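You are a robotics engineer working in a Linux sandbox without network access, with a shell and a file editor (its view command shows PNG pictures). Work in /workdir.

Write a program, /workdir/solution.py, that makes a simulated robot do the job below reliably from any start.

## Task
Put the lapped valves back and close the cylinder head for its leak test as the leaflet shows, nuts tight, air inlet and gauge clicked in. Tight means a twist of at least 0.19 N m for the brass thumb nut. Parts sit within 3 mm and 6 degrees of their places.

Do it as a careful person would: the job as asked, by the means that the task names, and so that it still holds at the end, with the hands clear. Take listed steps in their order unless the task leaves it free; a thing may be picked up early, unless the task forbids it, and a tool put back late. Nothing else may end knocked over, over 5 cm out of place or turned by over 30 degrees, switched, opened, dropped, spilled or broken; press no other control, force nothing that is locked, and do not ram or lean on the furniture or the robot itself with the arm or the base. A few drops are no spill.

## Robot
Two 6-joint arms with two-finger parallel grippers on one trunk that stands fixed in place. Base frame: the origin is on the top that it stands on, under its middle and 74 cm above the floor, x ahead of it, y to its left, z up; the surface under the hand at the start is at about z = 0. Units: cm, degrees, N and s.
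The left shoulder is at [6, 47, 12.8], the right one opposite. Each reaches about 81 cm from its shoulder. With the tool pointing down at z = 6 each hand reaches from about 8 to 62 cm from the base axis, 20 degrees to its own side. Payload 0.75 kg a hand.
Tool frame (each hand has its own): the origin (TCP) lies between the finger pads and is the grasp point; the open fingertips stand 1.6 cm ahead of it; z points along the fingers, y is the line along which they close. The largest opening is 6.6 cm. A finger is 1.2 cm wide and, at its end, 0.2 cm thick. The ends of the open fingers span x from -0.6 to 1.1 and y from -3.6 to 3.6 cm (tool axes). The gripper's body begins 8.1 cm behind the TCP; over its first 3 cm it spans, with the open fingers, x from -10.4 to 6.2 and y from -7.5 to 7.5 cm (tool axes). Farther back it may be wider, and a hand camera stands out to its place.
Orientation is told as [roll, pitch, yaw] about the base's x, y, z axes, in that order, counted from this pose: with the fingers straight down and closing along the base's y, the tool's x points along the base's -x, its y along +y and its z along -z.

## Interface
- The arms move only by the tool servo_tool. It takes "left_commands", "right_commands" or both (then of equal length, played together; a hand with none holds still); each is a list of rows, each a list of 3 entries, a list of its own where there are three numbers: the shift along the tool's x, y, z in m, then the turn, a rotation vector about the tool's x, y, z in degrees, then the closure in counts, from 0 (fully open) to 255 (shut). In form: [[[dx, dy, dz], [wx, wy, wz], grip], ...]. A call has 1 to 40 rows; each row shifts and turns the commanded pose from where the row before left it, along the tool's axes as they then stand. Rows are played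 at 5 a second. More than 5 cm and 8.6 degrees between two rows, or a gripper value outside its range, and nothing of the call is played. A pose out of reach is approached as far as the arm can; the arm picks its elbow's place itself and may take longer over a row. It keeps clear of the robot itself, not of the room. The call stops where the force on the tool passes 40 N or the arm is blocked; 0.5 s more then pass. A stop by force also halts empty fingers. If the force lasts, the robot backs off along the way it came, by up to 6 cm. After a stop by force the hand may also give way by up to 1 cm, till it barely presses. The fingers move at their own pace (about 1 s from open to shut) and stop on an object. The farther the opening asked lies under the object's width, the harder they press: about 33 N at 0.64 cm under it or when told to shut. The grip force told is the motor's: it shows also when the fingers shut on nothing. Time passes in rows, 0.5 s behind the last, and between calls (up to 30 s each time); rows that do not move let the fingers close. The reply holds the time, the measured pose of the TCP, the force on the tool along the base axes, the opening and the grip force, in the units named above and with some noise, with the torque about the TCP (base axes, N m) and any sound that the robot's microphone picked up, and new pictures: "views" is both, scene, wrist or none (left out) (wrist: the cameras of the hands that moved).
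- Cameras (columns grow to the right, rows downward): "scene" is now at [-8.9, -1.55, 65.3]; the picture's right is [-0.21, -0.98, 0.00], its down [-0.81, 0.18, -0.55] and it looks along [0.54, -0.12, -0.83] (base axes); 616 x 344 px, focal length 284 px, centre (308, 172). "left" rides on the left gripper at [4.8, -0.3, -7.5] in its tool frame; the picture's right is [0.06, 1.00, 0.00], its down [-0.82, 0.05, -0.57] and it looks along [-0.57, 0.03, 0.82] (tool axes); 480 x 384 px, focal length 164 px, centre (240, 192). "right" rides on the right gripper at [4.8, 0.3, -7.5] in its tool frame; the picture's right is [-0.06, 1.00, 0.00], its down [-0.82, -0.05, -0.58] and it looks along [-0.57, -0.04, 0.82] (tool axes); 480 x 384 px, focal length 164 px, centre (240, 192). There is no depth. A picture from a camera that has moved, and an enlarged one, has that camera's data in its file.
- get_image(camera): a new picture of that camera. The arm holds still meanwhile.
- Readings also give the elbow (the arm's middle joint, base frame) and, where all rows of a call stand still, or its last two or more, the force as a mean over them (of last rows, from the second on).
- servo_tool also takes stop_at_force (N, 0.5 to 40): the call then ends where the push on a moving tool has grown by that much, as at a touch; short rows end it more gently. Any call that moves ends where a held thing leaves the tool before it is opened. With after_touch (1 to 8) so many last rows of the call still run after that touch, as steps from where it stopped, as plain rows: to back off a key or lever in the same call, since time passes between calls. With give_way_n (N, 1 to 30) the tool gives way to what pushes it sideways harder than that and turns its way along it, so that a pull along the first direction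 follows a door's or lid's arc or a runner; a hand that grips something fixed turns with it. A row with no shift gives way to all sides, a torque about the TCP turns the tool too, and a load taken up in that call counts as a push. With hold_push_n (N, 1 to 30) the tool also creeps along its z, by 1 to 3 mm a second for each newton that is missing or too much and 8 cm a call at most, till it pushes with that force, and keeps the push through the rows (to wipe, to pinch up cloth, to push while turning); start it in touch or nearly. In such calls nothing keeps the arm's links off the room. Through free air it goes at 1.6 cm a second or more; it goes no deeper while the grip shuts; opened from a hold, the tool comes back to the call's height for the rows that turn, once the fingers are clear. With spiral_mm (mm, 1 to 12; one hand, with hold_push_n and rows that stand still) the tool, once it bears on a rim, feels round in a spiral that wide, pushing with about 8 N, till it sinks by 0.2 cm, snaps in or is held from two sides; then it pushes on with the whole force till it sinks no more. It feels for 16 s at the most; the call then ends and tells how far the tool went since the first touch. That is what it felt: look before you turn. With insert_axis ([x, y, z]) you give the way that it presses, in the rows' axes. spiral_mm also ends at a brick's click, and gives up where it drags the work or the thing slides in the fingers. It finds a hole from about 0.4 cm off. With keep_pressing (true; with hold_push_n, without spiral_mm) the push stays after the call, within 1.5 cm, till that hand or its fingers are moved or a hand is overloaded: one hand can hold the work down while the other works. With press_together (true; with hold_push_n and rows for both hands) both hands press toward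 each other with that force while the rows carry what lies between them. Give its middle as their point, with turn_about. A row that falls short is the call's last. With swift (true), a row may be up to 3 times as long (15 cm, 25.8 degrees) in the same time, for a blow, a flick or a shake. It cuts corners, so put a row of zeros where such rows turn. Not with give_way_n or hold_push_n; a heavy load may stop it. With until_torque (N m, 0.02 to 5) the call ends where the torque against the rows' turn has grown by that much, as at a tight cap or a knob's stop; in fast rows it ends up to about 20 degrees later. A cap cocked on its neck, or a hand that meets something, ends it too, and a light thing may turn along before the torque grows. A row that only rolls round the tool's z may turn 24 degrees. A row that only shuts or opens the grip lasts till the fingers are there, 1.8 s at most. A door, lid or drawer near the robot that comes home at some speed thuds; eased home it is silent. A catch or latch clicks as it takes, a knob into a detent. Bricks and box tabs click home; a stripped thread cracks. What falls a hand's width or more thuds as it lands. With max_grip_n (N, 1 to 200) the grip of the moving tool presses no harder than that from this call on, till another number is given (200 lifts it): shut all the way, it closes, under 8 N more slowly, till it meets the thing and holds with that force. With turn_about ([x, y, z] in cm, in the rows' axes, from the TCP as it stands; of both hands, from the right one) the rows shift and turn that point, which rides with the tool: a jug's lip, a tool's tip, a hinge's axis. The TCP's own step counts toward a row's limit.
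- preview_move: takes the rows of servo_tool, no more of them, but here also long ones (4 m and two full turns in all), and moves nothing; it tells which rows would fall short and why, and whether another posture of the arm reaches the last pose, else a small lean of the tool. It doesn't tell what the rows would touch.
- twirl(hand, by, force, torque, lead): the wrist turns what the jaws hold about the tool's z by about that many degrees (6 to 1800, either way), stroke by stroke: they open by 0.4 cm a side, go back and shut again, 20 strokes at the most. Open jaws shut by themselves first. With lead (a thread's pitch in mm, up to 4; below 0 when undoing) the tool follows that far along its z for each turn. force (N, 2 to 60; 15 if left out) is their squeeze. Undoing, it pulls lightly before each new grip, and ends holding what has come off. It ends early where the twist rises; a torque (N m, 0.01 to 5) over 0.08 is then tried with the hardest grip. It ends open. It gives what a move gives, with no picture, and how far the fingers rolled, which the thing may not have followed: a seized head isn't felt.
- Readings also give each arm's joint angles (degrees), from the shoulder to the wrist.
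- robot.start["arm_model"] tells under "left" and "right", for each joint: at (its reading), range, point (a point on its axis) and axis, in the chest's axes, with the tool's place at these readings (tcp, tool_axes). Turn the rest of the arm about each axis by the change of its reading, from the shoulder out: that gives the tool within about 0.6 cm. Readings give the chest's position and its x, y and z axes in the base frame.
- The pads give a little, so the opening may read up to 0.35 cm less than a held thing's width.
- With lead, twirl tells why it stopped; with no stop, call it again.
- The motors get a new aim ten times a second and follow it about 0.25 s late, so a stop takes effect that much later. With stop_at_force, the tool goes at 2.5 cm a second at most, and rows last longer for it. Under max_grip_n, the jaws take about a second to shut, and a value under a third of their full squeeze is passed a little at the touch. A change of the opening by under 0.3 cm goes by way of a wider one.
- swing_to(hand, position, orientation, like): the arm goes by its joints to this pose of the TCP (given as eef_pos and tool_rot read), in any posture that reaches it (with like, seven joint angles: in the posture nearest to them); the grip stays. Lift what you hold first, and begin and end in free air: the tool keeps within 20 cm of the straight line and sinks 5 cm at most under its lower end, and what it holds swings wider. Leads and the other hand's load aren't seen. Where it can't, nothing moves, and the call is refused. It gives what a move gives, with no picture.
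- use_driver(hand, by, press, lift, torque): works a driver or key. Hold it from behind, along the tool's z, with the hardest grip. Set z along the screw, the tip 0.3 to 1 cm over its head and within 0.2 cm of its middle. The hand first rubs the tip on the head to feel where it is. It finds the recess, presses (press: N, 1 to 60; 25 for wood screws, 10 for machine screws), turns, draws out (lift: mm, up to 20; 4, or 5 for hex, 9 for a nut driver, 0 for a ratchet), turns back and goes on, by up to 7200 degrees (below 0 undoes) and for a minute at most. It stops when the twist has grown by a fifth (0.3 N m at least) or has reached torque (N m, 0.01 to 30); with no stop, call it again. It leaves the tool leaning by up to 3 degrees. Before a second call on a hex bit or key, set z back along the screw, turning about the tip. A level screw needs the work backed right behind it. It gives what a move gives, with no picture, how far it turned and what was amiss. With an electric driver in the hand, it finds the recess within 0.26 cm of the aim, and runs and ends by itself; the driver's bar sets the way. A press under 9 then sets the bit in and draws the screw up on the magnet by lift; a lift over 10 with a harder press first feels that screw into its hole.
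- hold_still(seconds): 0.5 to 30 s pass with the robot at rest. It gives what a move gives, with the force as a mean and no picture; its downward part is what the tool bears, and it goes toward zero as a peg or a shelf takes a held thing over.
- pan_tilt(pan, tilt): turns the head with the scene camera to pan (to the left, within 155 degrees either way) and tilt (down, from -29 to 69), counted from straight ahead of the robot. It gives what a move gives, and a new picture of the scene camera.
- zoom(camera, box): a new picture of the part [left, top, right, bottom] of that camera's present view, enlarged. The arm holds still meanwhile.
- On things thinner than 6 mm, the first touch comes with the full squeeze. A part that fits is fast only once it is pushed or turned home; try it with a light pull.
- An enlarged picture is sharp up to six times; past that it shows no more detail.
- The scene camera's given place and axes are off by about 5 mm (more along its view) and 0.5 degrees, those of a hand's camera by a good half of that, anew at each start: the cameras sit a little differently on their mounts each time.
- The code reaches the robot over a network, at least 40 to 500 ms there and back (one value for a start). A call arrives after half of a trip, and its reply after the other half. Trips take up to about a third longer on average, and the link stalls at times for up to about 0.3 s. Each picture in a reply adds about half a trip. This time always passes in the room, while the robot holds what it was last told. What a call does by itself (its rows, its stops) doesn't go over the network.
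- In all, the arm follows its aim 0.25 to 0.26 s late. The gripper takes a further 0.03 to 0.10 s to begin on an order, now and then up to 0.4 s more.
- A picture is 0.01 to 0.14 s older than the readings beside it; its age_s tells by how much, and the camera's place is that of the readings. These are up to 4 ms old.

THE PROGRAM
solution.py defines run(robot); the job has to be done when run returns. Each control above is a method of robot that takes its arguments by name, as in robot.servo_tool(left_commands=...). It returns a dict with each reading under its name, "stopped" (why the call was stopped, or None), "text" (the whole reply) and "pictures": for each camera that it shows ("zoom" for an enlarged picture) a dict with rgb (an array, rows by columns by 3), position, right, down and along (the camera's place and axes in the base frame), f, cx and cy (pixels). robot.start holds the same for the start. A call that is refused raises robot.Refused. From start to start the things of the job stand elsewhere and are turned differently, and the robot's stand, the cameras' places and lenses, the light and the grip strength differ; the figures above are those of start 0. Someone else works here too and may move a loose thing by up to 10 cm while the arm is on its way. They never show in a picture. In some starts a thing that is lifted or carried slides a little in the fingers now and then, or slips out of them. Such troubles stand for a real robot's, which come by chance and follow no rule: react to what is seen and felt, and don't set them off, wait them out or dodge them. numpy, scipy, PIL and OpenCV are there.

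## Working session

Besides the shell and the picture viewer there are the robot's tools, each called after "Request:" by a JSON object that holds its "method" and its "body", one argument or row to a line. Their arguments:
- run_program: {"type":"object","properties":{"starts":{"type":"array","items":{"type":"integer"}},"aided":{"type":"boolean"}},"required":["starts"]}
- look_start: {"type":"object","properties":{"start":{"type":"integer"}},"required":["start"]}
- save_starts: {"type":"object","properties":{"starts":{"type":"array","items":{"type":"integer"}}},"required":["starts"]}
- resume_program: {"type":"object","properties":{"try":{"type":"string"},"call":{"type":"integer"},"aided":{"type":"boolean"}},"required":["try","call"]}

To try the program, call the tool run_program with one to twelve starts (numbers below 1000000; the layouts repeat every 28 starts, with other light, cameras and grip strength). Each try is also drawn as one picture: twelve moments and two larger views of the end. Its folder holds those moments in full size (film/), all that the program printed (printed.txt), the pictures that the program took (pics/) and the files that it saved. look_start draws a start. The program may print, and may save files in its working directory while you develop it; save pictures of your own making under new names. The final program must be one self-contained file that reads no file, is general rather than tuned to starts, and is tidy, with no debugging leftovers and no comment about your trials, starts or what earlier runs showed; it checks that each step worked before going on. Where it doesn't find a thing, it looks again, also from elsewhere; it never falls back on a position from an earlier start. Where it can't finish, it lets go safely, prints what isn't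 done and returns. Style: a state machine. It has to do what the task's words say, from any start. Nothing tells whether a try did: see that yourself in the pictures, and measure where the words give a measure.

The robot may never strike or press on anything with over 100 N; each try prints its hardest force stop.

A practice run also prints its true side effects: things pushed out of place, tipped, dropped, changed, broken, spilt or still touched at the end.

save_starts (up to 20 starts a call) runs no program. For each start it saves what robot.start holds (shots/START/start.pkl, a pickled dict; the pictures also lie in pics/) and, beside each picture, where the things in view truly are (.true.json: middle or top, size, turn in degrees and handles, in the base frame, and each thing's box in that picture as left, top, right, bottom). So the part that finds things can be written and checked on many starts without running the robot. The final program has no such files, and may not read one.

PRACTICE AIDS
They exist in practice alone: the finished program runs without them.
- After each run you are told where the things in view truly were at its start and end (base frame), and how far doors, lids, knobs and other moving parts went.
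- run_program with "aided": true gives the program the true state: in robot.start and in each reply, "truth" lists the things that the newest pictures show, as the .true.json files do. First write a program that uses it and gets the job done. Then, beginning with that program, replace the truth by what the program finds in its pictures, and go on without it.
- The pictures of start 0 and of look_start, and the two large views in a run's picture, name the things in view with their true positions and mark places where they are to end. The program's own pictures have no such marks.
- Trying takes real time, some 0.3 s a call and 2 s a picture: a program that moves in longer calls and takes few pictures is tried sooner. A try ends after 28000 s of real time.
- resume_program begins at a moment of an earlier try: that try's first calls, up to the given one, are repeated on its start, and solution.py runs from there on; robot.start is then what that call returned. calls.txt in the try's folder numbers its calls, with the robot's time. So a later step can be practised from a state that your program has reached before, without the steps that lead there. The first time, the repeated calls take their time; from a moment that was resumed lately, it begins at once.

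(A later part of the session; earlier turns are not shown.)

View /workdir/v/a.png

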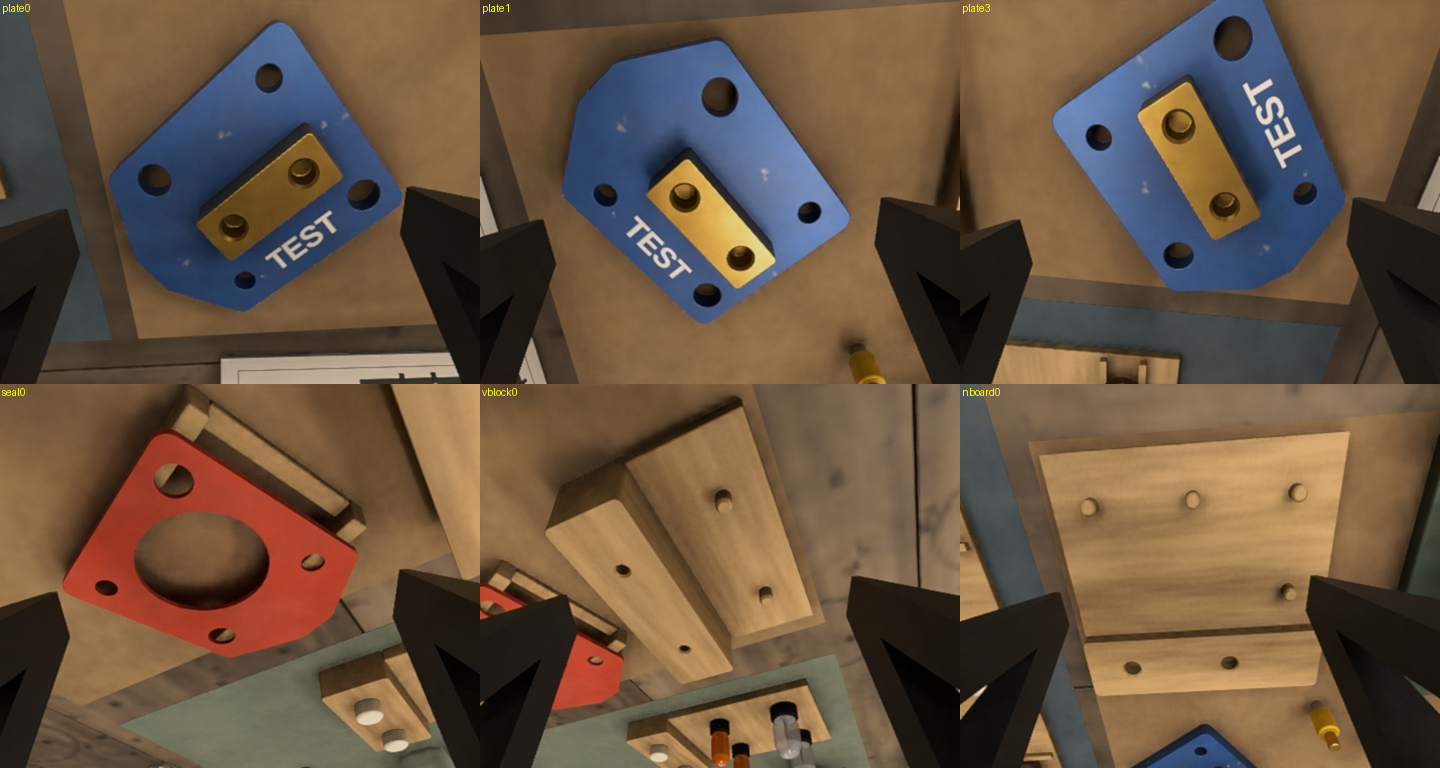

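View /workdir/v/b.png

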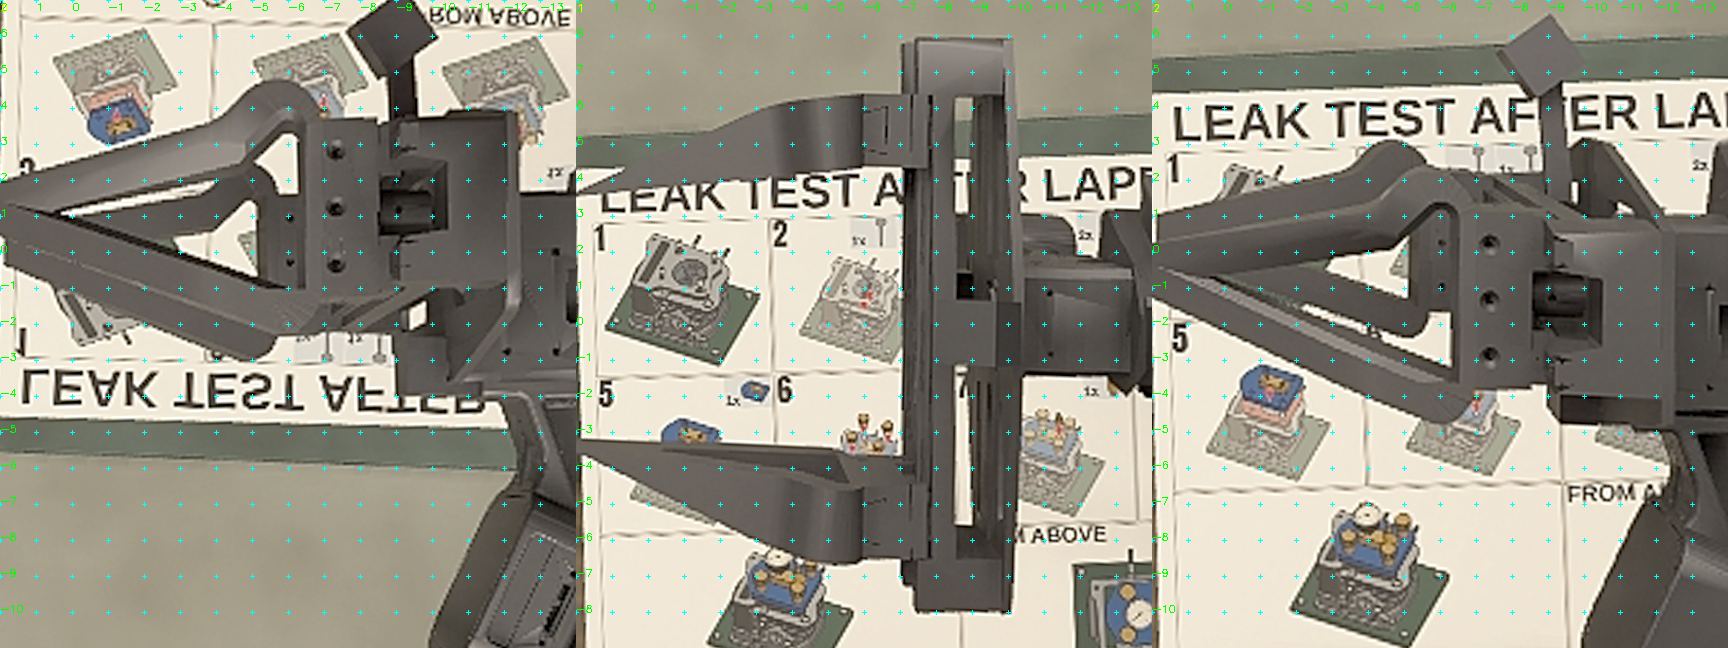

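```bash
cd /workdir && ls && ls src dev && wc -l src/* dev/*.py
```

```text
__pycache__
dev
pics
runs
shots
solution.py
src
start0
v
dev:
arm0.py
base0.py
e1.py
e2.py
head.pkl
headfit.py
kin0.py
lib.py
logv.py
mont.py
rec.py
truth.py
x.sh

src:
10_geometry.py
20_arm.py
30_edges.py
35_shapes.py
40_models.py
   86 src/10_geometry.py
  179 src/20_arm.py
  164 src/30_edges.py
  170 src/35_shapes.py
   21 src/40_models.py
   29 dev/arm0.py
   24 dev/base0.py
   28 dev/e1.py
   38 dev/e2.py
   57 dev/headfit.py
   21 dev/kin0.py
   45 dev/lib.py
   44 dev/logv.py
   14 dev/mont.py
   22 dev/rec.py
    7 dev/truth.py
  949 total
```

```bash
cd /workdir && cat src/10_geometry.py src/20_arm.py
```

```text
import cv2
import numpy as np
from scipy.optimize import least_squares
from scipy.spatial.transform import Rotation

# --------------------------------------------------------------------------------------------
# Geometry. Lengths are in cm, angles in degrees; a pose is a 4 x 4 matrix.
# --------------------------------------------------------------------------------------------

EX, EY, EZ = np.eye(3)
TOOL_DOWN = np.diag([-1.0, 1.0, -1.0])


def unit(v):
    v = np.asarray(v, float)
    return v / np.maximum(np.linalg.norm(v, axis=-1, keepdims=True), 1e-12)


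def turn(vector):
    """Rotation matrix of a rotation vector."""
    return cv2.Rodrigues(np.radians(np.asarray(vector, float)))[0]


def turn_of(matrix):
    """Rotation vector of a rotation matrix."""
    return Rotation.from_matrix(matrix[:3, :3]).as_rotvec(degrees=True)


def turn_between(a, b):
    """Smallest rotation that takes direction a to direction b."""
    axis = np.cross(unit(a), unit(b))
    if np.linalg.norm(axis) < 1e-9:
        axis = np.cross(a, EX if abs(unit(a)[0]) < 0.9 else EY)
    return turn(unit(axis) * angle_between(a, b))


def angle_between(a, b):
    return float(np.degrees(np.arccos(np.clip(unit(a) @ unit(b), -1, 1))))


def wrap(angle):
    return (angle + 180.0) % 360.0 - 180.0


def heading(v):
    return float(np.degrees(np.arctan2(v[1], v[0])))


def level(angle):
    """Level direction with this heading."""
    return np.array([np.cos(np.radians(angle)), np.sin(np.radians(angle)), 0.0])


def pose(position=(0, 0, 0), rotation=None):
    result = np.eye(4)
    result[:3, 3] = position
    if rotation is not None:
        result[:3, :3] = rotation
    return result


def inverse(a):
    return pose(-a[:3, :3].T @ a[:3, 3], a[:3, :3].T)


def apply(a, points):
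    return np.asarray(points, float) @ a[:3, :3].T + a[:3, 3]


def shifted(a, shift):
    return pose(shift) @ a


def nudged(a, step):
    """The pose moved by step[:3] and turned by step[3:], both along its own axes."""
    return a @ pose(step[:3], turn(step[3:]))


def difference(a, b):
    """The step that nudges pose a into pose b."""
    d = inverse(a) @ b
    return np.r_[d[:3, 3], turn_of(d)]


def flat(x, y, z, yaw):
    return pose([x, y, z], turn(EZ * yaw))
# --------------------------------------------------------------------------------------------
# The arms
# --------------------------------------------------------------------------------------------

SHOULDERS = {"left": np.array([6.0, 47.0, 12.8]), "right": np.array([6.0, -47.0, 12.8])}
MOUNTS = {"left": pose([4.752, -0.277, -7.449], turn([-28.081, -26.451, 83.616])),
          "right": pose([4.745, 0.293, -7.526], turn([-26.878, -28.518, 90.198]))}
UPPER_ARM, FOREARM, WRIST_TO_TCP = np.array([6.0, 0.0, 30.0]), 30.0, 19.974
JOINT_RANGE = np.array([[-170, -100, 14, -170, 12, -170], [170, 66, 172, 170, 122, 170]], float)
FULL_GAP = 6.6


def forward(side, q):
    """Tool pose for the six joint angles."""
    upper = turn(EZ * q[0]) @ turn(EY * q[1])
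    fore = upper @ turn(EY * q[2])
    tool = fore @ turn(EZ * q[3]) @ turn(EY * q[4]) @ turn(EZ * q[5])
    return pose(SHOULDERS[side] + upper @ UPPER_ARM + fore[:, 2] * FOREARM + tool[:, 2] * WRIST_TO_TCP, tool)


def backward(side, tool):
    """Joint angles for a tool pose; a wrist out of reach gives the stretched arm."""
    wrist = tool[:3, 3] - tool[:3, 2] * WRIST_TO_TCP - SHOULDERS[side]
    out, upper = np.hypot(wrist[0], wrist[1]), np.linalg.norm(UPPER_ARM)
    bend = np.arccos(np.clip((wrist @ wrist - upper ** 2 - FOREARM ** 2) / (2 * upper * FOREARM), -1, 1))
    lean = np.arctan2(out, wrist[2]) - np.arctan2(FOREARM * np.sin(bend), upper + FOREARM * np.cos(bend))
    crook = np.arctan2(UPPER_ARM[0], UPPER_ARM[2])
    q = np.degrees([np.arctan2(wrist[1], wrist[0]), lean - crook, bend + crook])
    m = (turn(EZ * q[0]) @ turn(EY * (q[1] + q[2]))).T @ tool[:3, :3]
    return np.r_[q, np.degrees([np.arctan2(m[1, 2], m[0, 2]), np.arccos(np.clip(m[2, 2], -1, 1)),
                                np.arctan2(m[2, 1], -m[2, 0])])]


def joint_margin(q):
    """Degrees left to the nearest limit; below 0 the pose is out of reach."""
    return float(min((q - JOINT_RANGE[0]).min(), (JOINT_RANGE[1] - q).min()))


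def read_pose(reply, side):
    rotation = Rotation.from_euler("xyz", reply[side + "_tool_rot"], degrees=True).as_matrix()
    return pose(reply[side + "_eef_pos"], rotation @ TOOL_DOWN)


class Hand:
    """One arm. Poses are true ones: the readings are corrected by what calibration has found.

    Each joint sticks till its command leads by a certain lag. The lag's middle and half width
    are learnt from every move and added to the commands.
    """

    def __init__(self, robot, side):
        self.robot, self.side = robot, side
        self.errors = np.zeros(16)
        self.grip = 0
        self.reply = robot.start
        self.q = backward(side, read_pose(robot.start, side))
        self.command = self.q.copy()
        self.lag = np.array([[0.0, -0.7, -0.45, 0.0, 0.0, 0.0], [0.2, 0.6, 0.45, 0.3, 0.25, 0.3]]).T
        self.lag_doubt = np.array([np.diag([0.3, 0.5]) ** 2 * w ** 2 for w in self.lag[:, 1]])
        self.way = np.zeros(6)

    def true_joints(self, q, errors=None):
        errors = self.errors if errors is None else errors
        upper, fore = np.sin(np.radians([q[1] + 11.3, q[1] + q[2]]))
        tool = np.sin(np.radians(q[1] + q[2] + q[4]))
        sag = np.array([0, errors[6] * upper + errors[7] * fore, errors[8] * fore, 0, errors[9] * tool, 0])
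        return q + errors[:6] + sag

    def joints_for(self, tool):
        wanted = backward(self.side, tool)
        q = wanted
        for _ in range(3):
            q = q + wanted - self.true_joints(q)
        return q

    def mount(self, errors=None):
        return nudged(MOUNTS[self.side], (self.errors if errors is None else errors)[10:])

    def picture_joints(self, picture):
        return backward(self.side, camera_pose(picture) @ inverse(MOUNTS[self.side]))

    def tool_at(self, q, errors=None):
        return forward(self.side, self.true_joints(q, errors))

    @property
    def tool(self):
        return self.tool_at(self.q)

    @property
    def gap(self):
        return self.reply[self.side + "_finger_gap"]

    @property
    def force(self):
        return np.array(self.reply[self.side + "_force"])

    def note(self, reply, learn=True):
        q = backward(self.side, read_pose(reply, self.side))
        moved = q - self.q
        self.reply, self.q = reply, q
        if not learn:
            return
        for j in range(6):
            self.lag_doubt[j, 0, 0] += (0.01 * np.abs(moved[1:3]).sum() * self.lag[j, 1]) ** 2 + 1e-4
            if moved[j] * self.way[j] > 0.12:
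                h = np.array([1.0, self.way[j]])
                gain = self.lag_doubt[j] @ h / (h @ self.lag_doubt[j] @ h + 0.1 ** 2)
                self.lag[j] += gain * (self.command[j] - q[j] - h @ self.lag[j])
                self.lag_doubt[j] -= np.outer(gain, h @ self.lag_doubt[j])

    def lose_track(self):
        """After a call that moved the command by itself, take it to lie where the arm rests."""
        self.command = self.q + self.lag[:, 0]
        self.lag_doubt[:, 0, 0] += self.lag[:, 1] ** 2

    def play(self, commands, learn=True, **options):
        """Send joint commands as rows. Returns whether all of them were played."""
        rows, reached = [], []
        for q in commands:
            start = reached[-1] if reached else self.command
            step = difference(forward(self.side, start), forward(self.side, q))
            parts = int(max(np.linalg.norm(step[:3]) / 4.5, np.linalg.norm(step[3:]) / 7.8)) + 1
            for k in range(1, parts + 1):
                here = start + (q - start) * k / parts
                step = difference(forward(self.side, reached[-1] if reached else start), forward(self.side, here))
                rows.append([(step[:3] / 100).tolist(), step[3:].tolist(), int(self.grip)])
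                reached.append(here)
        for first in range(0, len(rows), 40):
            reply = self.robot.servo_tool(**{self.side + "_commands": rows[first:first + 40]}, **options)
            self.command = reached[first:first + 40][-1]
            self.note(reply, learn and not reply["stopped"])
            if reply["stopped"]:
                self.lose_track()
                return False
        return True

    def follow(self, path, **options):
        """Follow joint angles, leading each joint by its lag in the way that it has to go."""
        commands, before, lead = [], self.q, self.command - self.q
        self.way = np.zeros(6)
        for q in path:
            going = np.abs(q - before) > 0.05
            self.way = np.where(going, np.sign(q - before), self.way)
            lead = np.where(going, self.lag[:, 0] + self.way * self.lag[:, 1], lead)
            before = np.where(going, q, before)
            commands.append(before + lead)
        return self.play(commands, **options)

    def line(self, target, speed=2.5, **options):
        """Move straight to a pose, by so many cm a row."""
        start = self.tool
        step = difference(start, target)
        count = int(max(np.linalg.norm(step[:3]) / speed, np.linalg.norm(step[3:]) / (2.5 * speed))) + 1
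        return self.follow([self.joints_for(nudged(start, step * k / count)) for k in range(1, count + 1)], **options)

    def miss(self, target):
        """How far the tool is from a pose, a degree counting as a millimetre."""
        step = difference(self.tool, target)
        return float(np.hypot(np.linalg.norm(step[:3]), 0.1 * np.linalg.norm(step[3:])))

    def settle(self, target, within=0.06, tries=6):
        """Work off what friction and sag have left of the way to a pose."""
        goal = self.joints_for(target)
        for _ in range(tries):
            if self.miss(target) <= within:
                return True
            error = goal - self.q
            way = np.sign(error) * (np.abs(error) > np.array([0.04, 0.06, 0.06, 0.1, 0.1, 0.2]))
            fresh = goal + self.lag[:, 0] + 0.85 * way * self.lag[:, 1]
            onward = self.command + error
            command = np.where(way == 0, self.command, np.where(way == self.way, onward, fresh))
            self.way = np.where(way == 0, self.way, way)
            if not self.play([command]):
                return False
        return self.miss(target) <= within

    def set_gap(self, gap, **options):
        self.grip = int(np.clip(round(255 * (1 - gap / FULL_GAP) + 2), 0, 255)) if gap < FULL_GAP else 0
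        return self.play([self.command], learn=False, **options)
```

```bash
cd /workdir && cat src/30_edges.py src/35_shapes.py src/40_models.py
```

```text
# --------------------------------------------------------------------------------------------
# Pictures, and the fitting of a shape's edges to them
# --------------------------------------------------------------------------------------------


class View:
    """A picture with its camera's pose in the frame in which things are to be measured."""

    BINS = 8

    def __init__(self, picture, camera=None):
        self.rgb = picture["rgb"]
        self.f = picture["f"]
        self.centre = np.array([picture["cx"], picture["cy"]]) - 0.5
        self.size = np.array(self.rgb.shape[1::-1])
        self.camera = camera_pose(picture) if camera is None else camera
        self.lab = cv2.cvtColor(self.rgb.astype(np.float32) / 255, cv2.COLOR_RGB2Lab)
        smooth = cv2.GaussianBlur(self.lab, (0, 0), 1.0)
        self.dx = cv2.Scharr(smooth, -1, 1, 0, scale=1 / 32)
        self.dy = cv2.Scharr(smooth, -1, 0, 1, scale=1 / 32)
        energy = np.sqrt((self.dx ** 2 + self.dy ** 2).sum(-1))
        self.grain = max(float(np.percentile(energy, 30)), 0.1)
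        self.hidden = np.zeros(self.rgb.shape[:2], np.uint8)
        self.hidden[[0, 1, -2, -1]] = self.hidden[:, [0, 1, -2, -1]] = 1
        self.responses = {}

    @property
    def eye(self):
        return self.camera[:3, 3]

    def project(self, points):
        local = (np.asarray(points, float) - self.eye) @ self.camera[:3, :3]
        return self.f * local[..., :2] / np.maximum(local[..., 2:], 0.1) + self.centre

    def rays(self, pixels):
        local = (np.asarray(pixels, float) - self.centre) / self.f
        return unit(np.concatenate([local, np.ones_like(local[..., :1])], -1) @ self.camera[:3, :3].T)

    def on_plane(self, pixels, z):
        rays = self.rays(pixels)
        return self.eye + rays * (z - self.eye[2]) / np.minimum(rays[..., 2:], -0.05)

    def scale_at(self, point):
        """Pixels per cm."""
        return self.f / max((point - self.eye) @ self.camera[:3, 2], 1.0)

    def hide(self, points, margin=3):
        """Leave out what lies behind the convex body with these corners."""
        hull = cv2.convexHull(np.round(self.project(points)).clip(-20000, 20000).astype(np.int32))
        cv2.fillConvexPoly(self.hidden, hull, 1)
        cv2.polylines(self.hidden, [hull], True, 1, 2 * int(margin) + 1)

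    def lookup(self, image, pixels):
        at = np.clip(np.rint(pixels), 0, self.size - 1).astype(int)
        return image[at[..., 1], at[..., 0]]

    def shows(self, pixels):
        return self.lookup(self.hidden, pixels) == 0

    def response(self, slack):
        """For each direction and pixel, how well an edge within slack pixels has that normal."""
        slack = int(round(slack))
        if slack not in self.responses:
            xx, yy, xy = (self.dx ** 2).sum(-1), (self.dy ** 2).sum(-1), (self.dx * self.dy).sum(-1)
            strength = (xx + yy) / (xx + yy + (4 * self.grain) ** 2) * (self.hidden == 0)
            normal = 0.5 * np.arctan2(2 * xy, xx - yy)
            disc = cv2.getStructuringElement(cv2.MORPH_ELLIPSE, (2 * slack + 1, 2 * slack + 1))
            layers = [cv2.dilate((strength * np.cos(normal - np.pi * k / self.BINS) ** 16).astype(np.float32), disc)
                      for k in range(self.BINS)]
            layers = [layer - cv2.blur(layer, (8 * slack + 17,) * 2) for layer in layers]
            self.responses[slack] = np.stack(layers, -1) * (self.hidden == 0)[..., None]
        return self.responses[slack]

    def find_edges(self, pixels, normals, signs, reach):
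        """Offset of the likeliest edge along each normal, and its weight from 0 to 1."""
        steps = np.arange(-np.ceil(reach) - 1, np.ceil(reach) + 1.1, dtype=np.float32)
        at = (pixels[:, None] + steps[None, :, None] * normals[:, None]).astype(np.float32)
        dx, dy = (cv2.remap(d, at[..., 0], at[..., 1], cv2.INTER_LINEAR) for d in (self.dx, self.dy))
        across = dx * normals[:, None, :1] + dy * normals[:, None, 1:]
        power = (across ** 2).sum(-1)
        height = np.sqrt(power)
        quality = (power / ((dx ** 2 + dy ** 2).sum(-1) + 1e-9)) ** 4 * power / (power + (4 * self.grain) ** 2)
        quality *= (across[..., 0] * signs[:, None] >= 0) * self.shows(at)
        peak = (height[:, 1:-1] >= height[:, :-2]) & (height[:, 1:-1] > height[:, 2:])
        merit = (quality * height ** 0.3 * np.exp(-(steps / reach) ** 2))[:, 1:-1] * peak
        row, best = np.arange(len(pixels)), merit.argmax(1) + 1
        before, top, after = height[row, best - 1], height[row, best], height[row, best + 1]
        fraction = np.clip(0.5 * (after - before) / np.maximum(2 * top - before - after, 1e-6), -0.5, 0.5)
        return steps[best] + fraction, quality[row, best] * (merit.max(1) > 0)


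def camera_pose(picture):
    axes = np.array([picture["right"], picture["down"], picture["along"]]).T
    return pose(picture["position"], Rotation.from_matrix(axes).as_matrix())


def outline(shape, placed, view):
    """The edges of a placed shape that the view can show: points, pixels, normals and signs."""
    points, tangents, signs = shape.edges(apply(inverse(placed), view.eye))
    world = apply(placed, points)
    pixels = view.project(world)
    along = view.project(apply(placed, points + 0.01 * tangents)) - pixels
    keep = view.shows(pixels) & (np.linalg.norm(along, axis=1) > 1e-3 * view.scale_at(placed[:3, 3]))
    normals = unit(along[keep]) @ [[0.0, 1.0], [-1.0, 0.0]]
    return points[keep], pixels[keep], normals, signs[keep]


def edge_terms(shape, placed, view, reach):
    """Offsets of the picture's edges, their weights, and how a nudge of the shape moves them."""
    points, pixels, normals, signs = outline(shape, placed, view)
    if len(points) == 0:
        return np.zeros(0), np.zeros(0), np.zeros((0, 6))
    offsets, weights = view.find_edges(pixels, normals, signs, reach)
    to_camera = inverse(view.camera) @ placed
    local = apply(to_camera, points)
    depth = np.maximum(local[:, 2:], 0.1)
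    slope = np.hstack([normals, -(normals * local[:, :2]).sum(1, keepdims=True) / depth]) * view.f / depth
    slope = slope @ to_camera[:3, :3]
    return offsets, weights, np.hstack([slope, np.radians(np.cross(points, slope))])


def fit(shape, guess, views, spread, reaches=(8, 6, 4, 3, 2.5, 2, 2), expected=None):
    """Move the shape till its edges lie on those of the pictures.

    spread is how far off the expected pose (by default the guess) may be, in each of the six
    directions of a nudge. Returns the pose and the share of edges that were found on it.
    """
    expected = guess if expected is None else expected
    stiffness = np.diag(1 / np.asarray(spread, float) ** 2)
    placed, share = guess, 0.0
    for reach in reaches:
        terms = [edge_terms(shape, placed, view, reach) for view in views]
        offsets, weights, slopes = (np.concatenate(part) for part in zip(*terms))
        if len(offsets) < 12:
            return placed, 0.0
        pull, step = stiffness @ difference(placed, expected), np.zeros(6)
        for width in (0.6 * reach, 0.4 * reach, 0.3 * reach):
            misfit = offsets - slopes @ step
            trust = weights / (1 + (misfit / width) ** 2) ** 2 / (1 + width ** 2)
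            step = np.linalg.solve(slopes.T @ (trust[:, None] * slopes) + stiffness, slopes.T @ (trust * offsets) + pull)
        placed = nudged(placed, step)
        share = float(np.mean(weights * np.exp(-((offsets - slopes @ step) / 1.5) ** 2)))
    return placed, share


def sweep(shape, placed, view, radius, slack, count=1):
    """Slide the shape's outline over the picture; the best matches as (score, pose)."""
    _, pixels, normals, _ = outline(shape, placed, view)
    if len(pixels) < 12:
        return []
    pixels, normals = pixels[::len(pixels) // 160 + 1], normals[::len(normals) // 160 + 1]
    bins = np.rint(np.arctan2(normals[:, 1], normals[:, 0]) * View.BINS / np.pi).astype(int) % View.BINS
    radius, stride = int(radius), max(int(slack), 1)
    response = np.pad(view.response(slack), ((radius, radius), (radius, radius), (0, 0)))
    span = 2 * radius + 1
    scores = sum(response[y:y + span:stride, x:x + span:stride, k]
                 for (x, y), k in zip(np.rint(pixels).astype(int), bins)) / len(pixels)
    middle, found = pixels.mean(0), []
    for _ in range(count):
        y, x = np.unravel_index(scores.argmax(), scores.shape)
        swing = turn_between(view.rays(middle), view.rays(middle + np.array([x, y]) * stride - radius))
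        found.append((float(scores[y, x]), pose(view.eye, swing) @ shifted(placed, -view.eye)))
        scores[max(y - 2, 0):y + 3, max(x - 2, 0):x + 3] = -1
    return found
# --------------------------------------------------------------------------------------------
# Shapes. edges(eye) gives points, tangents and signs (1: darker on the tangent's left, 0: either)
# of what an eye can see; blocks(points, eye) tells which points the shape hides from it.
# --------------------------------------------------------------------------------------------


def ring(centre, radius, sign=0, pitch=0.2):
    count = max(int(2 * np.pi * radius / pitch), 12)
    angles = (np.arange(count) + 0.5) * 2 * np.pi / count
    out = np.c_[np.cos(angles), np.sin(angles), np.zeros(count)]
    return np.asarray(centre) + radius * out, np.cross(EZ, out), np.full(count, sign)


def stroke(a, b, sign=0, pitch=0.2, trim=0.0, count=None):
    a, b = np.asarray(a, float), np.asarray(b, float)
    way = unit(b - a)
    a, b = a + trim * way, b - trim * way
    count = count or max(int(np.linalg.norm(b - a) / pitch + 0.5), 1)
    return a + (b - a) * (np.arange(count)[:, None] + 0.5) / count, np.tile(way, (count, 1)), np.full(count, sign)


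def joined(pieces):
    return tuple(np.concatenate(column) for column in zip(*pieces))


def chosen(piece, keep):
    return tuple(column[keep] for column in piece)


class Lathe:
    """A turned body: (radius, height) up its z axis, and the (radius, height) of the rims that show."""

    def __init__(self, profile, rims, pitch=0.15):
        self.radii, self.heights = np.array(profile, float).T
        self.rims = joined([ring([0, 0, z], r, pitch=pitch) for r, z in rims])
        self.pitch = pitch

    def radius(self, z):
        return np.interp(z, self.heights, self.radii, left=-1, right=-1)

    def flanks(self, eye):
        out, pieces = max(np.hypot(eye[0], eye[1]), 1e-6), []
        for r0, z0, r1, z1 in zip(self.radii, self.heights, self.radii[1:], self.heights[1:]):
            if z1 - z0 < 0.12:
                continue
            cosine = (r0 + (r1 - r0) / (z1 - z0) * (eye[2] - z0)) / out
            for side in (1, -1) if abs(cosine) < 0.95 else ():
                way = level(heading(eye) + side * np.degrees(np.arccos(cosine)))
                pieces.append(stroke(way * r0 + EZ * z0, way * r1 + EZ * z1, count=int((z1 - z0) / self.pitch) + 1))
        return pieces

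    def edges(self, eye):
        piece = joined([self.rims] + self.flanks(eye))
        return chosen(piece, ~self.blocks(piece[0], eye))

    def blocks(self, points, eye, skin=0.025):
        way = eye - points
        levels = np.r_[self.heights[:-1] + skin, self.heights[1:] - skin]
        nearest = -(points[:, :2] * way[:, :2]).sum(1) / np.maximum((way[:, :2] ** 2).sum(1), 1e-9)
        rise = np.where(np.abs(way[:, 2:]) < 1e-6, 1e-6, way[:, 2:])
        t = np.c_[(levels - points[:, 2:]) / rise, nearest]
        at = points[:, None] + t[..., None] * way[:, None]
        radius = np.minimum(self.radius(at[..., 2] - 0.9 * skin), self.radius(at[..., 2] + 0.9 * skin))
        return ((np.hypot(at[..., 0], at[..., 1]) < radius - skin) & (t > 0) & (t < 1)).any(1)

    def distance(self, points):
        """Distance of points from the body, below 0 inside."""
        r, z = np.hypot(points[:, 0], points[:, 1])[:, None], points[:, 2:]
        wide = np.maximum(self.radii[:-1], self.radii[1:])[np.diff(self.heights) > 0.02]
        low, high = (h[np.diff(self.heights) > 0.02] for h in (self.heights[:-1], self.heights[1:]))
        return corner_distance(r - wide, np.maximum(low - z, z - high)).min(1)

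    def hulls(self):
        """Corners of convex bodies that together make up this one."""
        angles = np.arange(12) * np.pi / 6
        hoops = [np.c_[r * np.cos(angles), r * np.sin(angles), np.full(12, z)] for r, z in zip(self.radii, self.heights)]
        return [np.vstack(pair) for pair in zip(hoops, hoops[1:])]


def corner_distance(a, b):
    """Distance from the region where both distances are below 0."""
    return np.hypot(np.maximum(a, 0), np.maximum(b, 0)) + np.minimum(np.maximum(a, b), 0)


class Slab:
    """A convex outline (counterclockwise) between two heights, with round holes (x, y, radius)."""

    def __init__(self, corners, low, high, holes=(), trim=0.0, pitch=0.3, hole_sign=0):
        self.corners, self.low, self.high, self.holes = np.array(corners, float), low, high, holes
        ends = np.roll(self.corners, -1, 0)
        self.outward = unit(ends - self.corners) @ [[0.0, -1.0], [1.0, 0.0]]
        self.limits = (self.outward * self.corners).sum(1)
        self.top, self.bottom = (
            joined([stroke([*a, z], [*b, z], pitch=pitch, trim=trim) for a, b in zip(self.corners, ends)])
            for z in (high, low))
        self.top = joined([self.top] + [ring([x, y, high], r, hole_sign, 0.7 * pitch) for x, y, r in holes])

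    def edges(self, eye):
        points, tangents, _ = self.bottom
        way = unit(eye - points)
        walls = (np.cross(tangents, EZ) * way).sum(1) * (self.high - self.low)
        return joined([self.top, chosen(self.bottom, walls > 0.12)])

    def across(self, points):
        distance = (points[..., :2] @ self.outward.T - self.limits).max(-1)
        for x, y, r in self.holes:
            distance = np.maximum(distance, r - np.hypot(points[..., 0] - x, points[..., 1] - y))
        return distance

    def blocks(self, points, eye, skin=0.025):
        way = eye - points
        rise = np.where(np.abs(way[:, 2:]) < 1e-6, 1e-6, way[:, 2:])
        t = (np.linspace(self.low + skin, self.high, 2 + int(self.high - self.low)) - points[:, 2:]) / rise
        return ((self.across(points[:, None] + t[..., None] * way[:, None]) < -skin) & (t > 1e-4) & (t < 1)).any(1)

    def distance(self, points):
        return corner_distance(self.across(points), np.maximum(self.low - points[:, 2], points[:, 2] - self.high))

    def hulls(self):
        return [np.vstack([np.c_[self.corners, np.full(len(self.corners), z)] for z in (self.low, self.high)])]


def box(x0, x1, y0, y1, low, high, **options):
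    return Slab([[x0, y0], [x1, y0], [x1, y1], [x0, y1]], low, high, **options)


class Lines:
    """Edges that hide nothing."""

    def __init__(self, pieces):
        self.piece = joined(pieces)

    def edges(self, eye):
        return self.piece

    def blocks(self, points, eye):
        return np.zeros(len(points), bool)

    def distance(self, points):
        return np.full(len(points), np.inf)

    def hulls(self):
        return []


class Group:
    """Shapes, each with its pose, that hide one another. The screens hide but show no edges."""

    def __init__(self, members, screens=()):
        self.members = [m if isinstance(m, tuple) else (m, pose()) for m in members]
        self.bodies = self.members + [m if isinstance(m, tuple) else (m, pose()) for m in screens]
        self.into = [inverse(placed) for _, placed in self.bodies]

    def edges(self, eye):
        pieces = []
        for (shape, placed), into in zip(self.members, self.into):
            points, tangents, signs = shape.edges(apply(into, eye))
            pieces.append((apply(placed, points), tangents @ placed[:3, :3].T, signs))
        piece = joined(pieces)
        return chosen(piece, ~self.blocks(piece[0], eye))

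    def blocks(self, points, eye):
        return np.any([shape.blocks(apply(into, points), apply(into, eye))
                       for (shape, _), into in zip(self.bodies, self.into)], 0)

    def distance(self, points):
        return np.min([shape.distance(apply(into, points)) for (shape, _), into in zip(self.bodies, self.into)], 0)

    def hulls(self):
        return [apply(placed, hull) for shape, placed in self.bodies for hull in shape.hulls()]
# --------------------------------------------------------------------------------------------
# The cylinder head. Its frame: the origin on the deck in the middle of the chamber, y toward
# the chain tunnel.
# --------------------------------------------------------------------------------------------

DECK_HEIGHT = 9.75
DOWEL_STUDS = [(-2.76, -2.968), (3.373, 3.375)]
PLAIN_STUDS = [(-2.761, 3.578), (3.377, -2.658)]
STUDS = DOWEL_STUDS + PLAIN_STUDS
STUD_TOP = 2.655
STUD = Lathe([(0.395, 0), (0.395, STUD_TOP - 0.09), (0.304, STUD_TOP)], [(0.304, STUD_TOP)], pitch=0.25)
DECK = Lines(
    [ring([0, 0, 0], 2.8, 1, 0.25), ring([4.082, 7.974, 0], 0.316, 1)]
    + [ring([x, y, 0], 0.714) for x, y in DOWEL_STUDS] + [ring([x, y, 0], 0.476) for x, y in PLAIN_STUDS]
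    + [stroke([*a, 0], [*b, 0], 1, 0.25, 0.45) for a, b in [
        ((-4.79, 5.234), (4.373, 5.234)), ((4.373, 5.234), (4.373, 6.831)),
        ((4.373, 6.831), (-4.79, 6.831)), ((-4.79, 6.831), (-4.79, 5.234))]]
    + [stroke([*a, 0], [*b, 0], 0, 0.3) for a, b in [
        ((5.364, 7.5), (4.745, -2.3)), ((-4.036, -2.9), (-4.39, 3.2)), ((-4.9, 7.62), (1.6, 7.962)),
        ((-5.738, 5.0), (-5.738, 6.7)), ((0, -3.597), (-2.1, -4.308)), ((1.1, -3.544), (2.6, -4.034))]])
HEAD = Group([DECK] + [(STUD, pose([x, y, 0])) for x, y in STUDS])
```

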